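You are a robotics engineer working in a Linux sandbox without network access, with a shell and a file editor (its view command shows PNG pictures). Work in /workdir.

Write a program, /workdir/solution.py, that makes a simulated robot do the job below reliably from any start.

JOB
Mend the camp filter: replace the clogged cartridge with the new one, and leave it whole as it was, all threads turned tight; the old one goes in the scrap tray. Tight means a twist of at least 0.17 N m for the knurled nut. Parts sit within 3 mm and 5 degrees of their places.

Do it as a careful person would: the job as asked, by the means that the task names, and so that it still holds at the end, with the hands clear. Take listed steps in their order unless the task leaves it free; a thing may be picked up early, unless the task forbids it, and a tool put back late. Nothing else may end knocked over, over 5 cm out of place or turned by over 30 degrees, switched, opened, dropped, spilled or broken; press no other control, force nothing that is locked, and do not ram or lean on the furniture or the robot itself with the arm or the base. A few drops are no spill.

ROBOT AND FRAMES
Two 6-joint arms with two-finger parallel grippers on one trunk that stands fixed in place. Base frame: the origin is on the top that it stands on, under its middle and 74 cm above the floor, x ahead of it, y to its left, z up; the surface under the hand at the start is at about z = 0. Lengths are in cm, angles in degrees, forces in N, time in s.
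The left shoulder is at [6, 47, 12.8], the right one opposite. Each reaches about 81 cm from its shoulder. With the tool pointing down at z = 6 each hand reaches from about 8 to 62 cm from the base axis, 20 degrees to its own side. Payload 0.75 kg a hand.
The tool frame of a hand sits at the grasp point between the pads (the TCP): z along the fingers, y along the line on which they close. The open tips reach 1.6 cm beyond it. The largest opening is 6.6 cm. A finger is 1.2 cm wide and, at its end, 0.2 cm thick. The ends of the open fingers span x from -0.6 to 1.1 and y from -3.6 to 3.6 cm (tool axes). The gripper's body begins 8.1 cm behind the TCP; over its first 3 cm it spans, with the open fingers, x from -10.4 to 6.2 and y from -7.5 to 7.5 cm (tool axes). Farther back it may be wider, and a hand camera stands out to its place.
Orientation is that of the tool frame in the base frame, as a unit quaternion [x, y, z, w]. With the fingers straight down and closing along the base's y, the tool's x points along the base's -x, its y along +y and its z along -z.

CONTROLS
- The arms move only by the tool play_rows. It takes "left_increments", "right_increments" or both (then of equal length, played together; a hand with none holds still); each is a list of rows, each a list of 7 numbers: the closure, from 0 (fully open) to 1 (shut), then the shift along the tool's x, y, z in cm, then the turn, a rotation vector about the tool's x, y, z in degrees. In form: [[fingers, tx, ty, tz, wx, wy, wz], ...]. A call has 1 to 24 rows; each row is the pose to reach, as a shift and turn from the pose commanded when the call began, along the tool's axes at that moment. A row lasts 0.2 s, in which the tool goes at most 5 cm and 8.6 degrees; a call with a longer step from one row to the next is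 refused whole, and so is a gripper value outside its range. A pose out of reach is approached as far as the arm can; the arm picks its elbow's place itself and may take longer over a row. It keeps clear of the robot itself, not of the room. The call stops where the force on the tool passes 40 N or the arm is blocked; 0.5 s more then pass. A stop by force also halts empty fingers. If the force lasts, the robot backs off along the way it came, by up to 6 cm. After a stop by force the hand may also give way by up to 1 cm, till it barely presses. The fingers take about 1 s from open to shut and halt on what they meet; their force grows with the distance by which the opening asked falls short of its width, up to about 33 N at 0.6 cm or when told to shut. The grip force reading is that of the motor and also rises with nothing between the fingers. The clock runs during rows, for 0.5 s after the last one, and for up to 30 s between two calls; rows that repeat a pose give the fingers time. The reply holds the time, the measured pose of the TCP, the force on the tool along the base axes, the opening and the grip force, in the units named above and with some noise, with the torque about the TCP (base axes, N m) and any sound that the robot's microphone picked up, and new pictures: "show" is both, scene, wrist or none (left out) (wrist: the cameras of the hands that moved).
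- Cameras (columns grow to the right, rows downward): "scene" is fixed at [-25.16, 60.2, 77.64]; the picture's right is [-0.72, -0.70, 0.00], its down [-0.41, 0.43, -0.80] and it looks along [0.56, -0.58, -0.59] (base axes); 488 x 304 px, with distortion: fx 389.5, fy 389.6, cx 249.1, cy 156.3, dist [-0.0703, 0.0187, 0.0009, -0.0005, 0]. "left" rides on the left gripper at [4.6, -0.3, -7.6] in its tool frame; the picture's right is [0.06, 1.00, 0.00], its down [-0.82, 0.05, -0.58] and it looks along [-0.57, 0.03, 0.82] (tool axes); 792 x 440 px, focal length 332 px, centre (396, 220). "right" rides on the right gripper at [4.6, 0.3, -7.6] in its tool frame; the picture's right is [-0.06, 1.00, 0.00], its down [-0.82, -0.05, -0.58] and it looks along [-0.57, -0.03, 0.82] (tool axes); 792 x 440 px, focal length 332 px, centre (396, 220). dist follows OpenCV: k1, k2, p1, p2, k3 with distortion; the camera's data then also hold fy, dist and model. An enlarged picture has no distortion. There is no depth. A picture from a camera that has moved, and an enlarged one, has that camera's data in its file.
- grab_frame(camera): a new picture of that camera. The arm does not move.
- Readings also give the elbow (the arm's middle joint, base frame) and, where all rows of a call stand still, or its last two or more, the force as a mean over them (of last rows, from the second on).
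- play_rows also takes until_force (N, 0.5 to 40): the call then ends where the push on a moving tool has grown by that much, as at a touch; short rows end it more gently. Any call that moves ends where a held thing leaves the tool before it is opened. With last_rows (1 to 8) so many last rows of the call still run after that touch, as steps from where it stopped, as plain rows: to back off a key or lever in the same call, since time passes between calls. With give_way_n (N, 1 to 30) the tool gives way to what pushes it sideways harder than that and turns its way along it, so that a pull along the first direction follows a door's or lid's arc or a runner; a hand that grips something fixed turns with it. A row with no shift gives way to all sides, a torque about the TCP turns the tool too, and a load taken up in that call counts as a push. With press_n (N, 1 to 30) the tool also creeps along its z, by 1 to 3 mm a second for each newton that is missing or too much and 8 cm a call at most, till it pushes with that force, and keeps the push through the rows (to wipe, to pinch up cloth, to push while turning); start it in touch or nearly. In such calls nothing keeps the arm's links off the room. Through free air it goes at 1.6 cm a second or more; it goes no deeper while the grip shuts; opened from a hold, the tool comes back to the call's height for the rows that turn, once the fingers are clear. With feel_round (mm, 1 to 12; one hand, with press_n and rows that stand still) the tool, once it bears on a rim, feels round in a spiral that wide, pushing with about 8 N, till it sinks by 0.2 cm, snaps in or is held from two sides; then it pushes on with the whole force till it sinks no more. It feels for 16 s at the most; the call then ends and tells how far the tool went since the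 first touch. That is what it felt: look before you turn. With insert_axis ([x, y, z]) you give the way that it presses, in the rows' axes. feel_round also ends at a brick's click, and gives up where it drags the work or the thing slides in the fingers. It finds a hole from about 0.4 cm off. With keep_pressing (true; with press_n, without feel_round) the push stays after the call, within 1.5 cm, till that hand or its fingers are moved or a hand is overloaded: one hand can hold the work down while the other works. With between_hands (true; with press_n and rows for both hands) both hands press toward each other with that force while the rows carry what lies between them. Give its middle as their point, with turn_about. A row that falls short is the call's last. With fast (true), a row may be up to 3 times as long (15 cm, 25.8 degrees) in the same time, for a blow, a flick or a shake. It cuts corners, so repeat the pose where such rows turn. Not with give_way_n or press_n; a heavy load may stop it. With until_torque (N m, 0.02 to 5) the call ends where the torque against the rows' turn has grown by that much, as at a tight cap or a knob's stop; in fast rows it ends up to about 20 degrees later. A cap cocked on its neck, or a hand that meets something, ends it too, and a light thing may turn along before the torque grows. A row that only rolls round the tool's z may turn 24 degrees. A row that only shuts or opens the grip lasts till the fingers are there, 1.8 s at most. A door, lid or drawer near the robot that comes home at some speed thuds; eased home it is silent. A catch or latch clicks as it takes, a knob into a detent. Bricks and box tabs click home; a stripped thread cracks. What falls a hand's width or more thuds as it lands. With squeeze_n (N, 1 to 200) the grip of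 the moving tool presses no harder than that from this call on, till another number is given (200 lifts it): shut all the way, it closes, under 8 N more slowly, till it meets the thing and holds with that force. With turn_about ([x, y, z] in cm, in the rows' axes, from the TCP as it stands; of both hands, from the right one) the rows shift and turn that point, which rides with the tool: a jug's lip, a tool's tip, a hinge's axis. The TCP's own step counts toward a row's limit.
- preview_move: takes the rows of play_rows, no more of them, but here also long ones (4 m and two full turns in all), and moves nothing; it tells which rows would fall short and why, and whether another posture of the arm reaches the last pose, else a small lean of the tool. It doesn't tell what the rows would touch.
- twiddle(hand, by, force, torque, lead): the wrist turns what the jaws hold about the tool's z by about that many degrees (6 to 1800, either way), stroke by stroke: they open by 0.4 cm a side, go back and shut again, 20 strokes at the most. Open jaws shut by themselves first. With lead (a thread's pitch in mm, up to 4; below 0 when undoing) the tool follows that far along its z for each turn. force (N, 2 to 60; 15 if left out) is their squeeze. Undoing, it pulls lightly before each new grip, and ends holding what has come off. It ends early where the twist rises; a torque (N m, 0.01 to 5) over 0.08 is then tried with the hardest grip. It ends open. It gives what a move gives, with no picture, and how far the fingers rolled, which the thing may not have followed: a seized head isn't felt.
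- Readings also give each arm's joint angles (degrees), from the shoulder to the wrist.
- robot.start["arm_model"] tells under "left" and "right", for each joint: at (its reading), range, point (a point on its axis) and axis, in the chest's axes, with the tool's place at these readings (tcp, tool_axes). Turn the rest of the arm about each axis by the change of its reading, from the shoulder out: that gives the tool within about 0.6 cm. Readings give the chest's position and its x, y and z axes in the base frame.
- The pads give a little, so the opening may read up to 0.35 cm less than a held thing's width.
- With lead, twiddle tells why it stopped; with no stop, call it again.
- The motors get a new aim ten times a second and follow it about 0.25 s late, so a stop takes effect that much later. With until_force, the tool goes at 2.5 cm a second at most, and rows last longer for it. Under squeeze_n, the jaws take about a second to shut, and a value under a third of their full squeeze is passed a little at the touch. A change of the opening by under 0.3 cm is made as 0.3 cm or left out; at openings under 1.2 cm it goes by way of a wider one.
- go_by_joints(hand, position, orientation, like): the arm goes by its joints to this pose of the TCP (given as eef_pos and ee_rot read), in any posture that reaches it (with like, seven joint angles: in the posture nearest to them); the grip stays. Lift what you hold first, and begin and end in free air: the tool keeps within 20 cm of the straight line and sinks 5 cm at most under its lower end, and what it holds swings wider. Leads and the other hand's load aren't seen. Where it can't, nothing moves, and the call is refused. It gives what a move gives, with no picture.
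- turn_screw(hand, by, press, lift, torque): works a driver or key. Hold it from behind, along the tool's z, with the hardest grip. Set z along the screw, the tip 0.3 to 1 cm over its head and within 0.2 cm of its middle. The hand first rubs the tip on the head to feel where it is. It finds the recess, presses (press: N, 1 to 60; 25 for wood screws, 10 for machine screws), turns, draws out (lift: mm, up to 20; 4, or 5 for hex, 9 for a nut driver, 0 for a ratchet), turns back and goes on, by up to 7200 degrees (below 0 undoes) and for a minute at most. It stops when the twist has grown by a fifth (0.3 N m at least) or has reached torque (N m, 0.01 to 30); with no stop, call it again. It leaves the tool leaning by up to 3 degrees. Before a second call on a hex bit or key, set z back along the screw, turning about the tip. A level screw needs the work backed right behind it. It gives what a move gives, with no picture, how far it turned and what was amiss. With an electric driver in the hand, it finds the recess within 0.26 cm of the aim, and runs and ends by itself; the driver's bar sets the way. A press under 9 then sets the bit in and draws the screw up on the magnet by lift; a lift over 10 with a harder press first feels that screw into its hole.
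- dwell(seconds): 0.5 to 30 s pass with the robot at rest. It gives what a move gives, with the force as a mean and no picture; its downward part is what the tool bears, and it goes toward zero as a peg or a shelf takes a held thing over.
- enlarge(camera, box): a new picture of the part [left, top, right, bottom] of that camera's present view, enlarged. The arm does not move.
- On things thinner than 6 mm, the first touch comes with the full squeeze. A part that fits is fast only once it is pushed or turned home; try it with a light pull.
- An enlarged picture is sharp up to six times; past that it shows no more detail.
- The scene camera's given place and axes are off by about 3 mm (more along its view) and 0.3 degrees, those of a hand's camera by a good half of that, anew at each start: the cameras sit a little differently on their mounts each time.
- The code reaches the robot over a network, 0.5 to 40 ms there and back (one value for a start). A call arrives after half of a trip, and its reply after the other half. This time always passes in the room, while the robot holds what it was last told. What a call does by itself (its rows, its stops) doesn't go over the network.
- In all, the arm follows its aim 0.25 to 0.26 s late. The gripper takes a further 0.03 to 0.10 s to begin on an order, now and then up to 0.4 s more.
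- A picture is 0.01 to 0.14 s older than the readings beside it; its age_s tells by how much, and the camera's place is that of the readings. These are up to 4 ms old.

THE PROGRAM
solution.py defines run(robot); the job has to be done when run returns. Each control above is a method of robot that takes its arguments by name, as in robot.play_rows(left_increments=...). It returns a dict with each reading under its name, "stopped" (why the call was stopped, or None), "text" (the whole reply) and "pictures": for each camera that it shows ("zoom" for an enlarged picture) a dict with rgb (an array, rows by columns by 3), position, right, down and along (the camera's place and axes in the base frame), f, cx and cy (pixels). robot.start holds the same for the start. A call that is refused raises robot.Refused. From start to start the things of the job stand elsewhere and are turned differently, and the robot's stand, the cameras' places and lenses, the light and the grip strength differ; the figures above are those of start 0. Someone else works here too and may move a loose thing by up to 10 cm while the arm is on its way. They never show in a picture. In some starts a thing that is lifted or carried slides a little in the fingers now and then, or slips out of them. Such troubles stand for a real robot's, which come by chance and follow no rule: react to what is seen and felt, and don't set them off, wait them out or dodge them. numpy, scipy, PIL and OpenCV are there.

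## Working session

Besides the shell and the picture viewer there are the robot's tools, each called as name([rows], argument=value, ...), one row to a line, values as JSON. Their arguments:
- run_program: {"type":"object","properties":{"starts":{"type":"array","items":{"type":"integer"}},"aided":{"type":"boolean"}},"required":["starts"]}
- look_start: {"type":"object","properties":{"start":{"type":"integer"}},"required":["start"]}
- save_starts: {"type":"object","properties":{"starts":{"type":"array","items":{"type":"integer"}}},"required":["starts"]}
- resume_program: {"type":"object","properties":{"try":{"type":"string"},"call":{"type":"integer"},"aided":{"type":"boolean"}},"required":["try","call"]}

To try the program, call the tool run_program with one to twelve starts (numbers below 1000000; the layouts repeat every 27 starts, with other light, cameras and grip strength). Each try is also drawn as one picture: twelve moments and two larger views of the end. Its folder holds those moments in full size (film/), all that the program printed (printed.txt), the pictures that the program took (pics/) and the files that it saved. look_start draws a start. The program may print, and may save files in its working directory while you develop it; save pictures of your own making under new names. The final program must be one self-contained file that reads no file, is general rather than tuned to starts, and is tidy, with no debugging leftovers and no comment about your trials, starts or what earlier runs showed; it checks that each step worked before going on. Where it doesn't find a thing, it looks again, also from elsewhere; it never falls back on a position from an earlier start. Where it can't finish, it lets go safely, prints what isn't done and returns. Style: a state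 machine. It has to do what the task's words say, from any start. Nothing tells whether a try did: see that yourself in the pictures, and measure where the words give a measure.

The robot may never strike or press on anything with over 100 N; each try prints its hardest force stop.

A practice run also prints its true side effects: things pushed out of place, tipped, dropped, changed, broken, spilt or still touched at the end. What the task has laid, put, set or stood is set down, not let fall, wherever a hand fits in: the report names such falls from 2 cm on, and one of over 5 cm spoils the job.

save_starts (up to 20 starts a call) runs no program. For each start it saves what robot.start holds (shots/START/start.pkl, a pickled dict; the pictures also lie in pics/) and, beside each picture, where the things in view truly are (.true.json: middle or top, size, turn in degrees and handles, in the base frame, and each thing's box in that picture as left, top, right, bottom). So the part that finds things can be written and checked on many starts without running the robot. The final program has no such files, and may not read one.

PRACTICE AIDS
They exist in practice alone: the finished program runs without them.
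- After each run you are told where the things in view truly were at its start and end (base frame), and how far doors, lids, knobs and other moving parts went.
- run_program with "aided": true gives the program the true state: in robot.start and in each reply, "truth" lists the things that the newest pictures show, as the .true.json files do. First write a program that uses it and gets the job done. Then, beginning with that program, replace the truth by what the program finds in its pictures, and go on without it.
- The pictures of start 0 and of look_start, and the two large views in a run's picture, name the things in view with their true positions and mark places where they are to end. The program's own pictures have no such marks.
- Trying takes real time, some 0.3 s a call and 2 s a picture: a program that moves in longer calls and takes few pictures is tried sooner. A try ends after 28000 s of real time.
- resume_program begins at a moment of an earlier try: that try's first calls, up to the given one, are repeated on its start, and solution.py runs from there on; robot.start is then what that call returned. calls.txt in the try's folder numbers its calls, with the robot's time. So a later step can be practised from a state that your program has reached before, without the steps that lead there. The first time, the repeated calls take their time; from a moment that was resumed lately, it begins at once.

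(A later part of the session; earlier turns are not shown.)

View /workdir/pics/m.png

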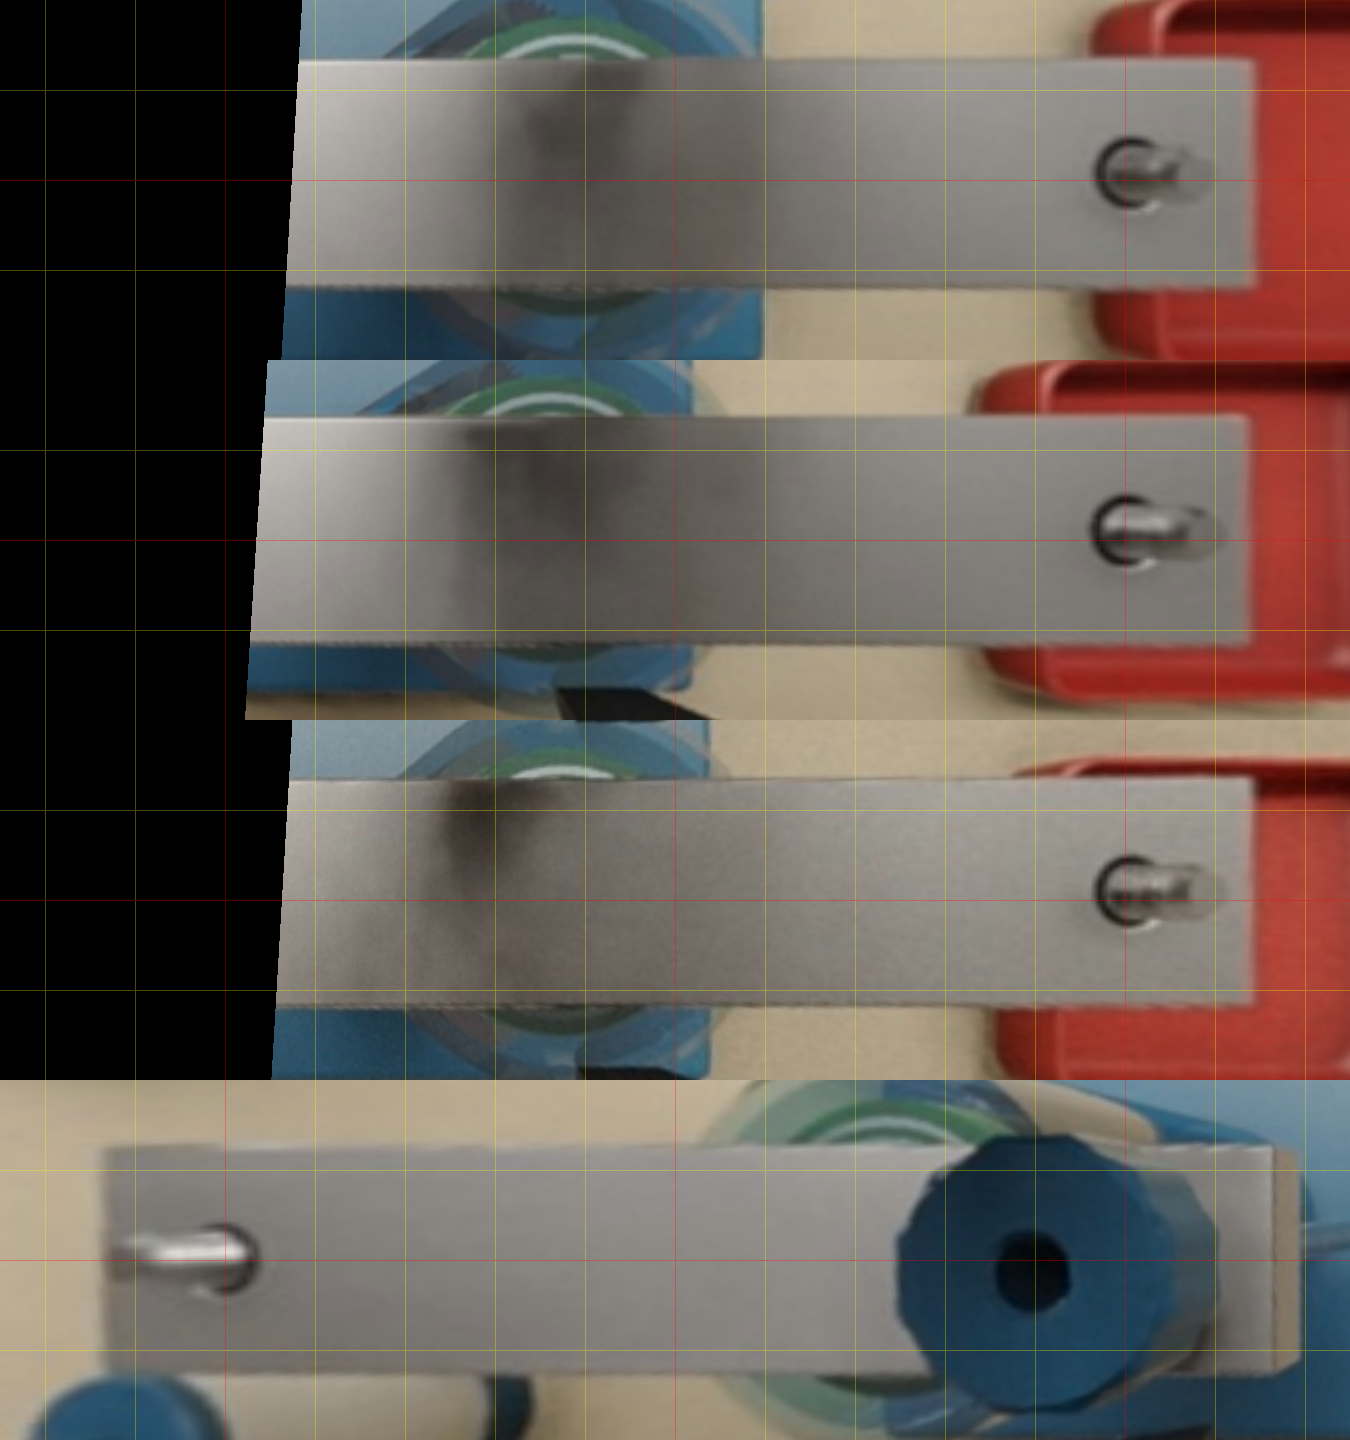

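```bash
cd /workdir; wc -l src/*.py dev/*; cat src/a_geom.py src/b_vision.py
```

```text
   151 src/a_geom.py
   114 src/b2_models.py
   309 src/b_vision.py
   295 src/c_arm.py
    60 src/d_room.py
   390 src/e_work.py
   237 src/f_job.py
    19 dev/an1.py
    37 dev/an2.py
    11 dev/an3.py
    36 dev/cal1.py
    72 dev/cal2.py
    34 dev/dbg.py
   114 dev/dbg2.py
    26 dev/e1.py
    19 dev/e10.py
    34 dev/e11.py
    31 dev/e2.py
    21 dev/e3.py
    16 dev/e4.py
    30 dev/e5.py
    50 dev/e6.py
    12 dev/e7.py
    20 dev/e8.py
    13 dev/e9.py
    11 dev/exp.py
    40 dev/fing0.py
    43 dev/fing1.py
    25 dev/kin0.py
     4 dev/lg.sh
    57 dev/lib0.py
     5 dev/mk.sh
    14 dev/mont.py
    46 dev/off.py
    18 dev/ov.py
    12 dev/p1.py
    19 dev/p2.py
    10 dev/p3.py
     9 dev/p4.py
     9 dev/p5.py
    10 dev/p6.py
     7 dev/p7.py
     8 dev/p8.py
    28 dev/pnp0.py
     8 dev/sh.py
     7 dev/t1.py
    15 dev/t2.py
    14 dev/t3.py
    12 dev/t4.py
    21 dev/t5.py
    71 dev/vis0.py
    55 dev/x0.py
  2729 total
import cv2
import numpy as np
from scipy.spatial.transform import Rotation

UP = np.array([0.0, 0.0, 1.0])


class Trouble(Exception):
    """A step did not work out."""


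# ---------------------------------------------------------------- geometry (cm, degrees)

def turn(rotvec):
    return cv2.Rodrigues(np.radians(np.asarray(rotvec, float)))[0]


def rotvec(R):
    return Rotation.from_matrix(R).as_rotvec(degrees=True)


def about_y(angle):
    c, s = np.cos(np.radians(angle)), np.sin(np.radians(angle))
    return np.array([[c, 0, s], [0, 1, 0], [-s, 0, c]])


def about_z(angle):
    c, s = np.cos(np.radians(angle)), np.sin(np.radians(angle))
    return np.array([[c, -s, 0], [s, c, 0], [0, 0, 1]])


def unit(v):
    return v / np.linalg.norm(v, axis=-1, keepdims=True)


def wrap(angle, period=360.0):
    return (angle + period / 2) % period - period / 2


def heading(v):
    return float(np.degrees(np.arctan2(v[1], v[0])))


def towards(angle):
    return about_z(angle)[:, 0]


def flat(v):
    return np.array([v[0], v[1], 0.0])


def span(v):
    return float(np.hypot(v[0], v[1]))


def angle_between(a, b):
    return float(np.degrees(np.arctan2(np.linalg.norm(np.cross(a, b)), a @ b)))


def swing(a, b):
    """The least rotation that takes direction a to direction b."""
    axis = np.cross(a, b)
    return turn(axis / (np.linalg.norm(axis) + 1e-12) * angle_between(a, b))


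class Pose:
    """A place and an orientation."""

    def __init__(self, p=(0, 0, 0), R=np.eye(3)):
        self.p, self.R = np.array(p, float), np.array(R, float)

    def __matmul__(self, other):
        return Pose(self.p + self.R @ other.p, self.R @ other.R)

    def __call__(self, points):
        return np.asarray(points, float) @ self.R.T + self.p

    @property
    def axis(self):
        return self.R[:, 2]

    @property
    def tilt(self):
        return angle_between(self.axis, UP)

    @property
    def yaw(self):
        return heading(self.R[:, 0])

    def inverse(self):
        return Pose(-self.R.T @ self.p, self.R.T)

    def shifted(self, by):
        return Pose(self.p + by, self.R)

    def raised(self, by):
        return self.shifted(UP * by)

    def nudged(self, x):
        """Shifted by x[:3] and turned about its own origin by x[3:], both along the world's axes."""
        return Pose(self.p + x[:3], turn(x[3:]) @ self.R)

    def to(self, other):
        """The nudge that leads to the other pose."""
        return np.r_[other.p - self.p, rotvec(other.R @ self.R.T)]


def upright(point, yaw=0.0):
    return Pose(point, about_z(yaw))


def pointing_down(yaw, lean=0.0):
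    """Tool axes with the hand's camera looking towards yaw, and the fingers leaning that way."""
    return about_z(yaw) @ about_y(180 - lean)


# ---------------------------------------------------------------- arm kinematics

UPPER_ARM = np.array([5.955, 0.0, 30.0])
FOREARM, HAND = 30.0, 19.97
JOINT_LOW = np.array([-170, -100, 28, -170, -100, -172])
JOINT_HIGH = np.array([170, 67, 170, 170, 122, 172])


def forward(q):
    """Tool pose seen from the shoulder, and its Jacobian (cm and degrees per degree)."""
    R, point = np.eye(3), np.zeros(3)
    axes, points = [], []
    links = (0 * UP, UPPER_ARM, FOREARM * UP, 0 * UP, 0 * UP, HAND * UP)
    for angle, column, link in zip(q, (2, 1, 1, 2, 1, 2), links):
        axes.append(R[:, column])
        points.append(point)
        R = R @ (about_z(angle) if column == 2 else about_y(angle))
        point = point + R @ link
    axes = np.array(axes)
    return Pose(point, R), np.vstack([np.radians(np.cross(axes, point - np.array(points))).T, axes.T])


def inverse(pose):
    """Joint angles (elbow up) for a tool pose seen from the shoulder; None if it is too far."""
    wrist = pose.p - HAND * pose.axis
    upper, far = np.linalg.norm(UPPER_ARM), np.linalg.norm(wrist)
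    if not 5 < far < upper + FOREARM:
        return None
    bend = np.degrees(np.arccos((far ** 2 - upper ** 2 - FOREARM ** 2) / (2 * upper * FOREARM)))
    inner = np.degrees(np.arccos((far ** 2 + upper ** 2 - FOREARM ** 2) / (2 * upper * far)))
    kink = heading(UPPER_ARM[[2, 0]])
    q = [heading(wrist), heading([wrist[2], span(wrist)]) - inner - kink, bend + kink]
    M = (about_z(q[0]) @ about_y(q[1] + q[2])).T @ pose.R
    return np.array(q + [heading(M[:, 2]), heading([M[2, 2], span(M[:, 2])]), heading([-M[2, 0], M[2, 1]])])


# ---------------------------------------------------------------- pictures and edges

TABLE_COLOUR = np.array([180.0, 165.0, 138.0])


def table_gain(images):
    """The factors that give the table, which fills most of these pictures, its standard colour."""
    colours = np.vstack([image[::4, ::4].reshape(-1, 3) for image in images])
    colours = colours[colours.sum(1) > 0.6 * np.percentile(colours.sum(1), 90)]
    hues = np.c_[blueness(colours), redness(colours)]
    usual = np.median(hues[hues[:, 0] < np.percentile(hues[:, 0], 70)], axis=0)
    return TABLE_COLOUR / np.median(colours[np.abs(hues - usual).max(1) < 0.015], axis=0)


class View:
    """A picture with the best known pose of its camera."""

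    def __init__(self, picture, gain=1.0):
        self.image = (np.asarray(picture["rgb"]) * gain).astype(np.float32)
        self.f = picture["f"]
        self.centre = np.array([picture["cx"], picture["cy"]]) - 0.5
        axes = np.array([picture["right"], picture["down"], picture["along"]]).T
        self.camera = Pose(picture["position"], Rotation.from_matrix(axes).as_matrix())
        self.hidden = np.zeros(self.image.shape[:2], np.uint8)

    def project(self, points):
        d = (np.asarray(points, float) - self.camera.p) @ self.camera.R
        return self.centre + self.f * d[..., :2] / np.maximum(d[..., 2:], 0.5)

    def depth(self, points):
        return (points - self.camera.p) @ self.camera.axis

    def on_level(self, pixels, z):
        """Where the rays through these pixels meet the level z."""
        q = (np.asarray(pixels, float) - self.centre) / self.f
        rays = np.concatenate([q, np.ones_like(q[..., :1])], -1) @ self.camera.R.T
        return self.camera.p + rays * (z - self.camera.p[2]) / np.minimum(rays[..., 2:], -1e-3)

    def colours(self, pixels):
        pixels = pixels.astype(np.float32)
        return cv2.remap(self.image, pixels[..., 0], pixels[..., 1], cv2.INTER_LINEAR, borderValue=(np.nan,) * 3)

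    def cover(self, clouds, margin=3):
        """The mask of what is hidden, with the outlines of these point clouds added."""
        mask = self.hidden.copy()
        for cloud in clouds:
            cloud = cloud[self.depth(cloud) > 0.5]
            if len(cloud) > 2:
                hull = cv2.convexHull(np.round(self.project(cloud)).astype(np.int32))
                cv2.fillConvexPoly(mask, hull, 1)
                cv2.polylines(mask, [hull], True, 1, 2 * margin + 1)
        return mask

    def patches(self, test, z, blockers=()):
        """The patches of one colour, laid on the level z: (pose along the long side, area, length) of each."""
        mask = test(cv2.GaussianBlur(self.image, (0, 0), 1)) & (self.cover(blockers) == 0)
        mask = cv2.morphologyEx(mask.astype(np.uint8), cv2.MORPH_CLOSE, np.ones((5, 5), np.uint8))
        mask = cv2.morphologyEx(mask, cv2.MORPH_OPEN, np.ones((3, 3), np.uint8))
        for contour in cv2.findContours(mask, cv2.RETR_EXTERNAL, cv2.CHAIN_APPROX_SIMPLE)[0]:
            rim = cv2.convexHull(self.on_level(contour[:, 0], z)[:, :2].astype(np.float32))
            middle, (length, width), angle = cv2.minAreaRect(rim)
            pose = Pose([*middle, 0], about_z(angle + 90 * (width > length)))
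            if span(pose.p - self.camera.p) < 2.5 * (self.camera.p[2] - z):
                yield pose, cv2.contourArea(rim), max(length, width)

    def shows(self, pixels, mask):
        height, width = mask.shape
        u, v = np.moveaxis(np.round(pixels).astype(int), -1, 0)
        within = (u > 3) & (u < width - 4) & (v > 3) & (v < height - 4)
        return within & (mask[np.clip(v, 0, height - 1), np.clip(u, 0, width - 1)] == 0)


def blueness(c):
    return (c[..., 2] - c[..., 0]) / (c.sum(-1) + 20)


def redness(c):
    return (c[..., 0] - c[..., 1]) / (c.sum(-1) + 20)


def greenness(c):
    return (c[..., 1] - np.maximum(c[..., 0], c[..., 2])) / (c.sum(-1) + 20)


def tint(c):
    return (c.max(-1) - c.min(-1)) / (c.sum(-1) + 20)


def is_blue(c):
    return blueness(c) > 0.1


def is_red(c):
    return redness(c) > 0.24


def is_green(c):
    return greenness(c) > 0.06


def is_grey(c):
    return (tint(c) < 0.035) & (c.sum(-1) > 0.4 * TABLE_COLOUR.sum())


def is_dark(c):
    return (tint(c) < 0.08) & (c.sum(-1) < 0.42 * TABLE_COLOUR.sum())


def is_table(c):
    hue = (np.abs(blueness(c) - blueness(TABLE_COLOUR)) < 0.03) & (np.abs(redness(c) - redness(TABLE_COLOUR)) < 0.02)
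    return hue & (c.sum(-1) > 0.55 * TABLE_COLOUR.sum())


# Edge tests: how well the colours on the two sides of an edge suit it.
# 1 or more is a clear edge; nan means that no edge could be seen against this background.

def darker(inside, outside):
    return np.log((outside.sum(-1) + 15) / (inside.sum(-1) + 15)) / 0.7


def dimmer(inside, outside):
    return 8 * darker(inside, outside)


def blacker(inside, outside):
    return np.where(inside.sum(-1) < 0.65 * TABLE_COLOUR.sum(), 1.5 * darker(inside, outside), 0)


def bluer(inside, outside):
    gain = (blueness(inside) - np.maximum(blueness(outside), -0.02)) / 0.12
    return np.where(blueness(inside) > 0.06, np.where(is_blue(outside), np.nan, gain), 0)


def warmer(inside, outside):
    gain = np.log((inside[..., 0] + 10) / (outside[..., 0] + 10)) / 0.5 + (blueness(outside) - blueness(inside)) / 0.2
    return np.where(blueness(inside) < -0.015, gain, 0)


def redder(inside, outside):
    return np.where(redness(inside) > 0.18, (redness(inside) - redness(outside)) / 0.16, 0)


def greener(inside, outside):
    return (greenness(inside) - np.maximum(greenness(outside), -0.01)) / 0.08


def greyer(inside, outside):
    return np.where(inside.sum(-1) > 0.3 * TABLE_COLOUR.sum(), (np.minimum(tint(outside), 0.08) - tint(inside)) / 0.04, 0)


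def differs(inside, outside):
    return np.abs(np.log((inside + 8) / (outside + 8))).max(-1) / 0.15


def reverse(test):
    return lambda inside, outside: test(outside, inside)


def find_edges(view, pixels, normals, reach, test):
    """Along each normal, the nearest step that passes the test; whether there is one; whether one should show."""
    steps = np.arange(-reach - 3, reach + 3.01, 0.5)
    profile = view.colours(pixels[:, None] + steps[None, :, None] * normals[:, None])
    at = [profile[:, k:k + len(steps) - 12] for k in range(13)]
    score = test((at[1] + at[3] + at[4]) / 3, (at[8] + at[9] + at[11]) / 3)
    blind, score = np.isnan(score[:, score.shape[1] // 2]), np.nan_to_num(score, nan=-1)
    slope = np.nan_to_num(np.linalg.norm(at[4] - at[8], axis=-1))
    slope /= slope.max(1, keepdims=True) + 1e-6
    best = (np.minimum(score, 1) + 0.3 * slope - 0.3 * np.abs(steps[6:-6]) / reach).argmax(1)
    found = score[np.arange(len(pixels)), best] > 0.5
    offset = steps[6:-6][best]
    fine = np.arange(-2.5, 2.51, 0.5)
    for _ in range(2):
        profile = view.colours(pixels[:, None] + (offset[:, None] + fine)[..., None] * normals[:, None])
        step = profile[:, :2].mean(1) - profile[:, -2:].mean(1)
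        slope = np.einsum("nsc,nc->ns", profile[:, :-1] - profile[:, 1:], step)
        slope = np.clip(slope - 0.3 * slope.max(1, keepdims=True), 0, None)
        offset = offset + np.nan_to_num(slope @ (fine[1:] - 0.25) / (slope.sum(1) + 1e-9))
    return pixels + offset[:, None] * normals, found, found | ~blind


def circle(radius, z, count=48, centre=(0, 0)):
    a = np.arange(count) * 2 * np.pi / count
    return np.c_[centre[0] + radius * np.cos(a), centre[1] + radius * np.sin(a), np.full(count, z)]


def lathe(*profile):
    return np.vstack([circle(radius, z) for radius, z in profile])


def box(half_x, half_y, low, high):
    return np.array([[x, y, z] for x in (-half_x, half_x) for y in (-half_y, half_y) for z in (low, high)], float)


def rounded_box(half_x, half_y, low, high, radius):
    angles = np.radians(np.linspace(0, 90, 5))
    ball = np.array([[np.cos(e) * np.cos(a), np.cos(e) * np.sin(a), np.sin(e)] for e in angles for a in angles])
    corners = box(half_x - radius, half_y - radius, low + radius, high - radius)
    return np.vstack([c + radius * ball * np.sign(c - corners.mean(0)) for c in corners])


class Outline:
    """The silhouette of a convex cloud of points.

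    keep picks the stretches that are to be used; under so many pixels a cm (detail) it is left out;
    nothing but the fingers can hide one that is on top.
    """

    def __init__(self, cloud, test, keep=None, step=3, detail=0, on_top=False):
        self.cloud, self.test, self.keep, self.step, self.detail, self.on_top = cloud, test, keep, step, detail, on_top

    def shifted(self, by):
        return Outline(self.cloud + by, self.test, self.keep, self.step, self.detail, self.on_top)

    def trace(self, view, pose):
        """Points on the edge in the thing's own frame, and their outward normals in the picture."""
        world = pose(self.cloud)
        pixels, depth = view.project(world), np.maximum(view.depth(world), 0.5)
        a = cv2.convexHull(pixels.astype(np.float32), returnPoints=False).ravel()
        b = np.roll(a, -1)
        side = pixels[b] - pixels[a]
        length = np.linalg.norm(side, axis=1)
        run = np.r_[0, np.cumsum(length)]
        s = np.arange(0, run[-1] - 1e-3, max(self.step, run[-1] / 500))
        k = np.searchsorted(run, s, "right") - 1
        t = (s - run[k]) / length[k]
        t = (t * depth[a[k]] / (t * depth[a[k]] + (1 - t) * depth[b[k]]))[:, None]
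        points = self.cloud[a[k]] * (1 - t) + self.cloud[b[k]] * t
        normals = side[k][:, ::-1] * [1, -1] / length[k, None]
        keep = np.full(len(points), view.f > self.detail * depth.mean())
        if self.keep:
            keep &= self.keep(points, pose.inverse()(view.camera.p))
        return points[keep], normals[keep]


class Line:
    """A straight edge from a to b; the outside is to the left of it in the picture."""

    def __init__(self, a, b, test, count=10):
        self.points, self.test, self.on_top = np.linspace(a, b, count), test, True

    def trace(self, view, pose):
        ends = view.project(pose(self.points[[0, -1]]))
        return self.points, np.tile(unit(ends[1] - ends[0])[::-1] * [1, -1], (len(self.points), 1))


class Sighting:
    """The outcome of a fit: the pose, what the picture told about it, and how well the edges agreed."""

    def __init__(self, pose, information, matched, expected, pixels):
        self.pose, self.information, self.matched, self.pixels = pose, information, matched, pixels
        self.expected, self.share = expected, matched / max(expected, 1)
        self.sure = matched >= 20 and self.share > 0.45


def traced(view, edges, pose, mask):
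    """For each edge, those of its points that are in sight, with their pixels and normals."""
    for edge in edges:
        points, normals = edge.trace(view, pose)
        pixels = view.project(pose(points))
        shown = view.shows(pixels, view.hidden if edge.on_top else mask)
        if shown.any():
            yield edge, points[shown], pixels[shown], normals[shown]


def best_shift(view, edges, pose, mask, reach):
    """The shift in the picture at which most edges pass their tests."""
    steps = np.arange(-reach, reach + 1, max(1.5, reach / 24))
    shifts = np.stack(np.meshgrid(steps, steps), -1).reshape(-1, 2)
    total = -0.01 * np.linalg.norm(shifts, axis=1)
    gap = max(2.0, steps[1] - steps[0])
    for edge, _, pixels, normals in traced(view, edges, pose, mask):
        pixels, normals = pixels[::2], normals[::2]
        at = pixels[None] + shifts[:, None]
        score = edge.test(view.colours(at - gap * normals), view.colours(at + gap * normals))
        total = total + (np.clip(np.nan_to_num(score), 0, 1) * view.shows(at, view.hidden)).sum(1)
    return shifts[total.argmax()]


def locate(view, edges, guess, spread, blockers=(), search=0, reaches=(6, 4, 2.5, 2)):
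    """Fit a thing's pose to its edges. spread: the guess's standard deviations or its covariance."""
    spread = np.asarray(spread, float)
    prior = np.linalg.inv(spread if spread.ndim == 2 else np.diag(spread ** 2))
    mask = view.cover(blockers)
    x, pose = np.zeros(6), guess
    shift = best_shift(view, edges, guess, mask, search) if search else np.zeros(2)
    for reach in reaches:
        rows = [(points, normals, *find_edges(view, pixels + shift, normals, reach, edge.test))
                for edge, points, pixels, normals in traced(view, edges, pose, mask)]
        shift = np.zeros(2)
        if not rows:
            return Sighting(guess, np.zeros((6, 6)), 0, 0, np.zeros((0, 2)))
        points, normals, seen, found, due = (np.concatenate(column) for column in zip(*rows))
        points, normals, seen = points[found], normals[found], seen[found]
        noise = 0.3 * np.sqrt(max(len(points) / 15, 1))
        for width in (4 * reach, reach, reach / 3, reach / 4, reach / 4):
            world = pose(points)
            pixels = view.project(world)
            miss = ((pixels - seen) * normals).sum(1)
            across = np.c_[normals, -(normals * (pixels - view.centre)).sum(1) / view.f]
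            pull = across @ view.camera.R.T * (view.f / view.depth(world))[:, None]
            J = np.c_[pull, np.radians(np.cross(world - pose.p, pull))]
            weight = 1 / (1 + (miss / width) ** 2) / noise ** 2
            information = J.T @ (J * weight[:, None])
            x = x - np.linalg.solve(information + prior, J.T @ (weight * miss) + prior @ x)
            pose = guess.nudged(x)
    close = np.abs(miss) < 1.2
    return Sighting(pose, information, int(close.sum()), int(due.sum()), seen[close])
```

```bash
cd /workdir; cat src/b2_models.py src/c_arm.py
```

```text
# ---------------------------------------------------------------- the things: origin under the middle, x along the length

class Kind:
    """The shape and looks of a thing, and how it is gripped.

    patch: the colour, height and area of what shows of it from above.
    tips: how high above its underside the fingertips hold it; lean: the hand's lean then.
    clear: how far the hand has to go up from there for the fingers to be over it.
    """

    def __init__(self, body, edges, patch, width=0.0, tips=0.0, squeeze=0, lean=0.0, pad=0.25, is_round=True):
        self.body, self.edges, self.patch, self.is_round = body, edges, patch, is_round
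        self.width, self.tips, self.squeeze, self.lean, self.pad = width, tips, squeeze, lean, pad
        self.height, self.radius = body[:, 2].max(), np.hypot(body[:, 0], body[:, 1]).max()
        self.opening = min(width + 1.5, FULL_OPENING)
        self.clear = patch[1] - tips + 0.9

    def grasp(self, lean=None):
        """The hand's pose, seen from the thing."""
        R = pointing_down(0, self.lean if lean is None else lean)
        return Pose(UP * self.tips - R @ [self.pad, 0, FINGERTIP], R)


def disc(radius, low, high, bevel=0.1):
    return lathe((radius - bevel, low), (radius, low + bevel), (radius, high - bevel), (radius - bevel, high))


def facing(points, eye):
    """Which points of a round part lie on the side that is turned to the eye."""
    return points[:, :2] @ eye[:2] > (points[:, :2] ** 2).sum(1)


def averted(points, eye):
    return ~facing(points, eye)


def between(low, high):
    return lambda points, eye: (points[:, 2] > low) & (points[:, 2] < high)


FULL_OPENING, FINGERTIP = 6.6, 1.58
ROD_OFFSET, ROD_TOP, TRAY_FLOOR = 5.2, 18.7, 0.4

NUT_HOLE = Outline(circle(0.34, 1.64), darker, step=1.5, detail=20, on_top=True)
NUT = Kind(np.vstack([disc(1.2, 0.5, 1.7), circle(0.65, 0)]),
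           [Outline(disc(1.2, 0.55, 1.7, 0.06), bluer, step=2), NUT_HOLE],
           (is_blue, 1.5, 4.5), width=2.3, tips=0.35, squeeze=20, pad=0.0)
YOKE = Kind(box(6.6, 1.3, 0, 1), [Outline(box(6.56, 1.26, 1, 1), greyer)],
            (is_grey, 1.0, 34), width=2.6, tips=0.2, squeeze=28, is_round=False)
DOME = Kind(np.vstack([disc(2.95, 0, 12.6), circle(1.4, 14)]),
            [Outline(disc(1.4, 12.6, 14), bluer, step=2), Outline(disc(2.95, 0, 12.6, 0.05), dimmer, step=4)],
            (is_blue, 13.6, 7), width=5.9, tips=10.0, squeeze=20, lean=6)
STRAINER = Kind(disc(2.2, 0, 1),
                [Outline(disc(2.2, 0, 1), greener), Outline(circle(1.93, 1), reverse(greener), detail=24)],
                (is_green, 0.9, 15), width=4.4, tips=0.2, squeeze=20)
BLOCK = Kind(np.vstack([disc(2.2, 0, 2.4), circle(0.5, 3.2)]), [Outline(disc(2.2, 0, 2.4), blacker)],
             (is_dark, 2.0, 16), width=4.4, tips=0.5, squeeze=24)
TOPPED_BLOCK = Kind(disc(2.2, 0, 3.4),
                    [edge.shifted(2.4 * UP) for edge in STRAINER.edges] + [Outline(circle(2.17, 0.05), blacker, facing)],
                    (is_green, 3.3, 15), width=4.4, tips=0.9, squeeze=24)
RING = Kind(disc(1.9, 0, 0.8), [Outline(disc(1.9, 0, 0.8), redder)],
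            (is_red, 0.7, 11), width=3.8, tips=0.15, squeeze=12)
CARTRIDGE = Kind(np.vstack([disc(2.1, 0, 7.0), circle(0.6, 8.6)]),
                 [Outline(disc(2.1, 6.4, 7.0), bluer, averted), Outline(circle(2.1, 6.4), reverse(warmer), facing),
                  Outline(circle(2.02, 1.25), warmer, facing),
                  Outline(lathe((2.02, 1.25), (2.02, 6.4)), differs, between(1.8, 5.5))],
                 (is_blue, 7.0, 14), width=4.2, tips=4.7, squeeze=24)
TRAY = Kind(box(6.5, 5.5, 0, 2.5), [Outline(rounded_box(6.5, 5.5, 0, 2.5, 0.8), redder)],
            (is_red, 2.0, 143), is_round=False)
BASE = Kind(box(11.6, 6, 0, 3), [Outline(rounded_box(9.52, 6, 0, 2.85, 0.56), bluer, between(1.4, 3), step=2)],
            (is_blue, 2.4, 230), is_round=False)
BASE_RIMS = ([box(9.9, 0.4, 2, 3) + [0, y, 0] for y in (-6, 6)] + [box(0.4, 6.4, 2, 3) + [x, 0, 0] for x in (-9.5, 9.5)])
ROD_EDGES = [Outline(lathe((0.3, 3.5), (0.3, ROD_TOP)) + [x, 0, 0], differs, between(5, 18.2), step=4)
             for x in (-ROD_OFFSET, ROD_OFFSET)]
FRAME = box(6.6, 3, 0, 19.7)
BARB = Kind(disc(0.45, 1, 2), [], (None, 2, 2), width=0.9, tips=0.85, squeeze=200, lean=42)
PULLING, PUSHING = Pose([-10.5, -2, 0]) @ BARB.grasp(), Pose([-9.9, -0.3, 0.5]) @ BARB.grasp()

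FINGER = np.array([[-1.289, 0.313, -1.5], [-0.13, -0.02, FINGERTIP], [0.748, -0.018, FINGERTIP],
                   [0.795, 0.393, FINGERTIP], [1.394, 1.813, -1.5]])


def finger_corners(opening, side):
    return (FINGER + [0, opening / 2, 0]) * [1, side, 1]


def finger_edges(opening):
    edges = []
    for side in (-1, 1):
        corners = finger_corners(opening, side)
        for a, b in ((0, 1), (1, 2), (3, 4)):
            a, b = (corners[a], corners[b])[::side]
            edges.append(Line(a + 0.15 * (b - a), b + 0.15 * (a - b), darker))
    return edges


def finger_clouds(opening):
    """Convex pieces that hide what the fingers hide from the hand's camera."""
    clouds = []
    for side in (-1, 1):
        c = finger_corners(opening, side)
        root, knuckle = c[1] + 2.6 * (c[0] - c[1]), c[3] + 1.5 * (c[4] - c[3])
        wide = np.array([0, 14.0 * side, 0])
        clouds += [np.vstack([c, root, knuckle]), np.vstack([root, knuckle, root + wide, knuckle + wide])]
    return clouds


def hand_cloud(opening):
    """Points on the outside of the hand: fingers, rail, camera, motor housing and wrist."""
    half = opening / 2
    slabs = ((-0.2, 0.8, half + 0.4, FINGERTIP), (-1.3, 1.4, half + 1.8, -1.5), (-2.6, 2.9, half + 2.7, -4.5),
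             (-2, 2, 7.5, -7.4), (2, 6.2, 1, -7.4), (-12, -4, 2.4, -10), (-12, 6.2, 3, -14), (-4, 4, 4, -20))
    return np.array([[x, y, z] for back, front, side, z in slabs
                     for x in np.linspace(back, front, 4) for y in np.linspace(-side, side, 5)])


# ---------------------------------------------------------------- what the readings are off by, and where the filter is

class Belief:
    """A Kalman filter that every picture of the fingers or of the filter refines.

    For each arm it holds six joint offsets and the camera's shift and turn on its mount;
    last come the filter's x, y and yaw.
    """

    def __init__(self):
        arm = [1.5, 1, 1.5, 3, 3, 3, 0.25, 0.25, 0.25, 0.2, 0.2, 0.2]
        self.state = np.zeros(27)
        self.doubt = np.diag(np.square(arm + arm + [0, 0, 0]))

    def filter(self, state=None):
        x, y, yaw = (self.state if state is None else state)[24:]
        return upright([x, y, 0], yaw)

    def loosen(self, first, spread):
        k = first + np.arange(len(spread))
        self.doubt[k, k] += np.square(spread)

    def filter_moved(self, shift, spin, to=None):
        self.loosen(24, [shift, shift, spin])
        if to is not None:
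            self.state[24:] = *to.p[:2], to.yaw

    def learn(self, view, edges, seems, blockers=(), search=0):
        """Fit the edges of a known thing; seems(state) is where it would seem to be.

        Tells whether that worked; None if too little of the thing is in sight to say.
        """
        expected = seems(self.state)
        H = np.array([expected.to(seems(self.state + 0.01 * e)) / 0.01 for e in np.eye(27)]).T
        spread = H @ self.doubt @ H.T + np.diag([0.01] * 3 + [0.03] * 3) ** 2
        sight = locate(view, edges, expected, spread, blockers, search, (10, 6, 4, 2.5, 2))
        change = expected.to(sight.pose)
        if not sight.sure or change @ np.linalg.solve(spread, change) > 40:
            return False if sight.expected > 70 else None
        gain = self.doubt @ H.T @ np.linalg.inv(spread)
        remaining = np.linalg.inv(np.linalg.inv(spread) + sight.information)
        self.state = self.state + gain @ change
        self.doubt = self.doubt - gain @ (spread - remaining) @ gain.T
        return True


# ---------------------------------------------------------------- one arm

SAFE_LEVEL = 21.0
SHAKE = (0.9, -0.7, 0.55, -0.4, 0.25, -0.12, 0)


class Arm:
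    """An arm with its hand and camera. q holds the joint readings; poses are true ones."""

    def __init__(self, robot, name, belief):
        self.robot, self.name, self.belief = robot, name, belief
        start = robot.start
        self.first = 0 if name == "right" else 12
        self.signs = np.array([1, 1, 1, 1, 1, 1] if name == "right" else [-1, 1, 1, -1, 1, -1])
        self.shoulder = np.add(start["chest position"], start["arm_model"][name]["point"][1])
        self.read(start)
        reading = forward(self.q)[0].shifted(self.shoulder)
        self.mount = reading.inverse() @ View(start["pictures"][name]).camera
        self.command = self.q - self.lag(self.q, 0)
        self.closure, self.gain, self.last_fix = 0.0, 1.0, self.q

    # readings and poses

    def read(self, reply):
        q = np.delete(reply[self.name + "_joint angles"], 2) * self.signs
        rotation = Rotation.from_quat(reply[self.name + "_ee_rot"]).as_matrix()
        self.q = self.refined(q, Pose(reply[self.name + "_eef_pos"], rotation))
        self.width = reply[self.name + "_width"]
        self.twist = float(np.dot(reply[self.name + "_wrist_torque"], -rotation[:, 2]))
        return reply

    def refined(self, q, reading):
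        """Joint angles near q that agree with a read tool pose, which has finer steps than they."""
        pose, J = forward(q)
        weights = np.array([1 / 0.015] * 3 + [1 / 0.07] * 3)
        J, miss = J.T * weights, pose.shifted(self.shoulder).to(reading) * weights
        return q + np.linalg.solve(J @ J.T + np.eye(6) / 0.05 ** 2, J @ miss)

    def errors(self, state=None):
        return (self.belief.state if state is None else state)[self.first:self.first + 12]

    def pose(self, q=None, state=None):
        return forward((self.q if q is None else q) + self.errors(state)[:6])[0].shifted(self.shoulder)

    def camera(self, q=None, state=None):
        return self.pose(q, state) @ self.mount.nudged(self.errors(state)[6:])

    def joints(self, pose):
        """The readings at which the tool truly has this pose; None if it is out of reach."""
        q = inverse(pose.shifted(-self.shoulder))
        if q is None:
            return None
        q = q - self.errors()[:6]
        return q if np.all((q > JOINT_LOW) & (q < JOINT_HIGH)) else None

    def reach(self, pose):
        """The readings for this pose, with the hand leaning outwards as far as it must to get there."""
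        sideways = towards(self.bearing(pose.p) + 90)
        for lean in np.arange(0, 50, 0.5):
            q = self.joints(Pose(pose.p, turn(-lean * sideways) @ pose.R))
            if q is not None:
                return q
        raise Trouble(f"the {self.name} arm cannot reach {np.round(pose.p)}")

    def bearing(self, point):
        return heading(point - self.shoulder)

    def distance(self, point):
        return span(point - self.shoulder)

    def out(self, bearing, distance, z, lean=0.0):
        return Pose(flat(self.shoulder) + distance * towards(bearing) + z * UP, pointing_down(bearing, lean))

    # pictures

    def look(self):
        view = View(self.robot.grab_frame(camera=self.name)["pictures"][self.name], self.gain)
        self.q = view.q = self.refined(self.q, view.camera @ self.mount.inverse())
        view.camera = self.camera()
        view.hidden = view.cover([self.pose()(cloud) for cloud in finger_clouds(self.width)])
        return view

    def learn_from_fingers(self, view):
        hand, mount = self.pose(), self.mount.nudged(self.errors()[6:])
        hidden, view.hidden = view.hidden, 0 * view.hidden
        self.belief.learn(view, finger_edges(self.width),
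                          lambda state: hand @ mount @ self.mount.nudged(self.errors(state)[6:]).inverse(), search=24)
        view.camera, view.hidden = self.camera(), hidden

    def learn_from_filter(self, view, edges, blockers, search):
        moved = min(np.abs(self.q - self.last_fix)[:5].max() / 30, 1) + 0.05
        self.belief.loosen(self.first, [0.08 * np.sqrt(moved)] * 6)
        self.last_fix = self.q
        worked = self.belief.learn(
            view, edges, lambda state: view.camera @ self.camera(state=state).inverse() @ self.belief.filter(state),
            blockers, search)
        view.camera = self.camera()
        return worked

    # motion

    @staticmethod
    def lag(q, way):
        """How far the joints rest off their command, by gravity and by friction against the way they went."""
        pose = forward(q)[0]
        out = span(pose.p - HAND * pose.axis)
        sag = np.array([0, 0.028 * out + 0.1, 0.33, 0, 0.05, 0])
        return sag - way * np.array([0.15, 0.3 + 0.019 * out, 0.42, 0.22, 0.25, 0.2])

    def send(self, steps, command, **options):
        """One call of rows. Tells why it was stopped, if it was."""
        rows = [[float(v) for v in (self.closure, *step)] for step in steps]
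        stopped = self.read(self.robot.play_rows(**{self.name + "_increments": rows}, **options))["stopped"]
        self.command = self.q.copy() if stopped else command
        return stopped

    def play(self, commands, **options):
        """Send joint commands as rows, in as many calls as they need."""
        path = [self.command]
        for command in commands:
            step = forward(path[-1])[0].to(forward(command)[0])
            parts = int(max(np.linalg.norm(step[:3]) / 4.6, np.linalg.norm(step[3:]) / 8.2)) + 1
            path += list(np.linspace(path[-1], command, parts + 1)[1:])
        for first in range(1, len(path), 24):
            origin, batch = forward(self.command)[0].inverse(), path[first:first + 24]
            steps = [Pose().to(origin @ forward(command)[0]) for command in batch]
            stopped = self.send(steps, batch[-1], **options)
            if stopped:
                raise Trouble(f"the {self.name} arm was stopped: {stopped}")

    def follow(self, path):
        """Pass through these joint readings, leading each joint by its friction."""
        path = np.array([self.q] + list(path))
        ways = np.clip(np.diff(path, axis=0) / 0.03, -1, 1)
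        self.play([q - self.lag(q, way) for q, way in zip(path[1:], ways)])

    @staticmethod
    def shares(count):
        """Even steps from 0 to 1, the last one short."""
        count = int(count) + 2
        return np.r_[np.arange(1, count) / (count - 0.7), 1]

    def move(self, goal, speed=2.5):
        """Go straight to a pose, at so many cm a row."""
        start = self.pose()
        step = start.to(goal)
        rows = max(np.linalg.norm(step[:3]) / speed, np.linalg.norm(step[3:]) / 6)
        self.follow([self.reach(start.nudged(step * share)) for share in self.shares(rows)])

    def sweep(self, goal):
        """Swing to a pose joint by joint, never lower than the two ends."""
        start, end = self.pose(), self.reach(goal)
        path = []
        for share in self.shares(max(np.linalg.norm(goal.p - start.p) / 3.2, np.abs(end - self.q).max() / 7)):
            pose = self.pose(self.q + share * (end - self.q))
            path.append(self.reach(pose.raised(start.p[2] + share * (goal.p[2] - start.p[2]) - pose.p[2])))
        self.follow(path)

    def rise(self, hang=FINGERTIP):
        """Go straight up till what hangs so far under the TCP is above the filter."""
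        pose = self.pose()
        if pose.p[2] < SAFE_LEVEL + hang - 0.4:
            self.move(pose.raised(SAFE_LEVEL + hang - pose.p[2]))

    def travel(self, goal, hang=FINGERTIP):
        """Go up, across and down to a pose."""
        over = goal.raised(max(SAFE_LEVEL + hang - goal.p[2], 0))
        self.rise(hang)
        self.sweep(over)
        if over.p[2] > goal.p[2]:
            self.move(goal)

    def rest(self):
        self.travel(self.out(0, 24, 32))

    def trim(self, goal, point, after, within):
        """Bring a point of the tool over its goal with the light wrist joints, shaking off their friction."""
        for _ in range(5):
            q = self.q + after
            pose, J = forward(q + self.errors()[:6])
            miss = np.r_[(goal(point) - self.pose(q)(point))[:2], self.pose(q).to(goal)[5]]
            if span(miss) < within and abs(miss[2]) < 0.7:
                break
            shift = J[:3, 3:] + np.radians(np.cross(J[3:, 3:].T, pose.R @ point)).T
            wrist = self.q[3:] + np.clip(np.linalg.solve(np.vstack([shift[:2], J[5, 3:]]), miss), -2, 2)
            at_rest = self.q - self.lag(self.q, 0)
            self.play([np.r_[at_rest[:3], wrist + shake] for shake in SHAKE])

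    def settle(self, goal, point=np.zeros(3), after=np.zeros(6), within=0.1):
        """Bring a point of the tool to its place in a pose close by. after: a change of the joints still to come."""
        def miss():
            return self.pose(self.q + after).to(goal)

        for _ in range(2):
            if span(miss()) > 0.3 or np.linalg.norm(miss()[3:]) > 1:
                self.follow([self.reach(goal) - after])
        lead = 0.0
        for _ in range(4):
            if abs(miss()[2]) < 0.13:
                break
            depth = lead - miss()[2]
            lead = np.clip(depth - self.nod(depth), -0.3, 0.3)
        self.trim(goal, point, after, within)

    def dip(self, depth):
        """The turn of the shoulder joint that lowers the tool so far."""
        return np.array([0, np.degrees(depth / self.distance(self.pose().p)), 0, 0, 0, 0])

    def nod(self, depth):
        """Lower or raise the tool by the shoulder joint alone; tells how far it really went."""
        height, dip = self.pose().p[2], self.dip(depth)
        self.follow([self.q + dip * share for share in self.shares(abs(depth) / 0.25)])
        return height - self.pose().p[2]

    def sinks(self, depth):
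        """Lower the tool so far in light steps; tells whether nothing stopped it on the way."""
        level = self.pose().p[2] - depth
        while self.pose().p[2] > level:
            if self.nod(0.45) < 0.13:
                self.relax()
                return False
        return True

    def relax(self):
        self.follow([self.q])

    def roll(self, by, speed=22, **options):
        """Turn the hand about its own axis. Tells why it was stopped, if it was."""
        count = int(abs(by) / speed) + 1
        steps = [[0, 0, 0, 0, 0, by * (k + 1) / count] for k in range(count)]
        return self.send(steps, self.command + [0, 0, 0, 0, 0, by], **options)

    def open(self, opening=FULL_OPENING):
        self.closure = float(np.clip(1 - opening / FULL_OPENING, 0, 1))
        self.play([self.command])

    def shut(self, squeeze):
        self.closure = 1.0
        self.play([self.command], squeeze_n=squeeze)

    def take_command(self):
        """Make the command a known one, in free air."""
        command = self.q - self.lag(self.q, 0)
        pose = forward(command)[0].shifted(self.shoulder)
        self.read(self.robot.go_by_joints(hand=self.name, position=pose.p.tolist(),
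                                          orientation=Rotation.from_matrix(pose.R).as_quat().tolist()))
        self.command = command
```

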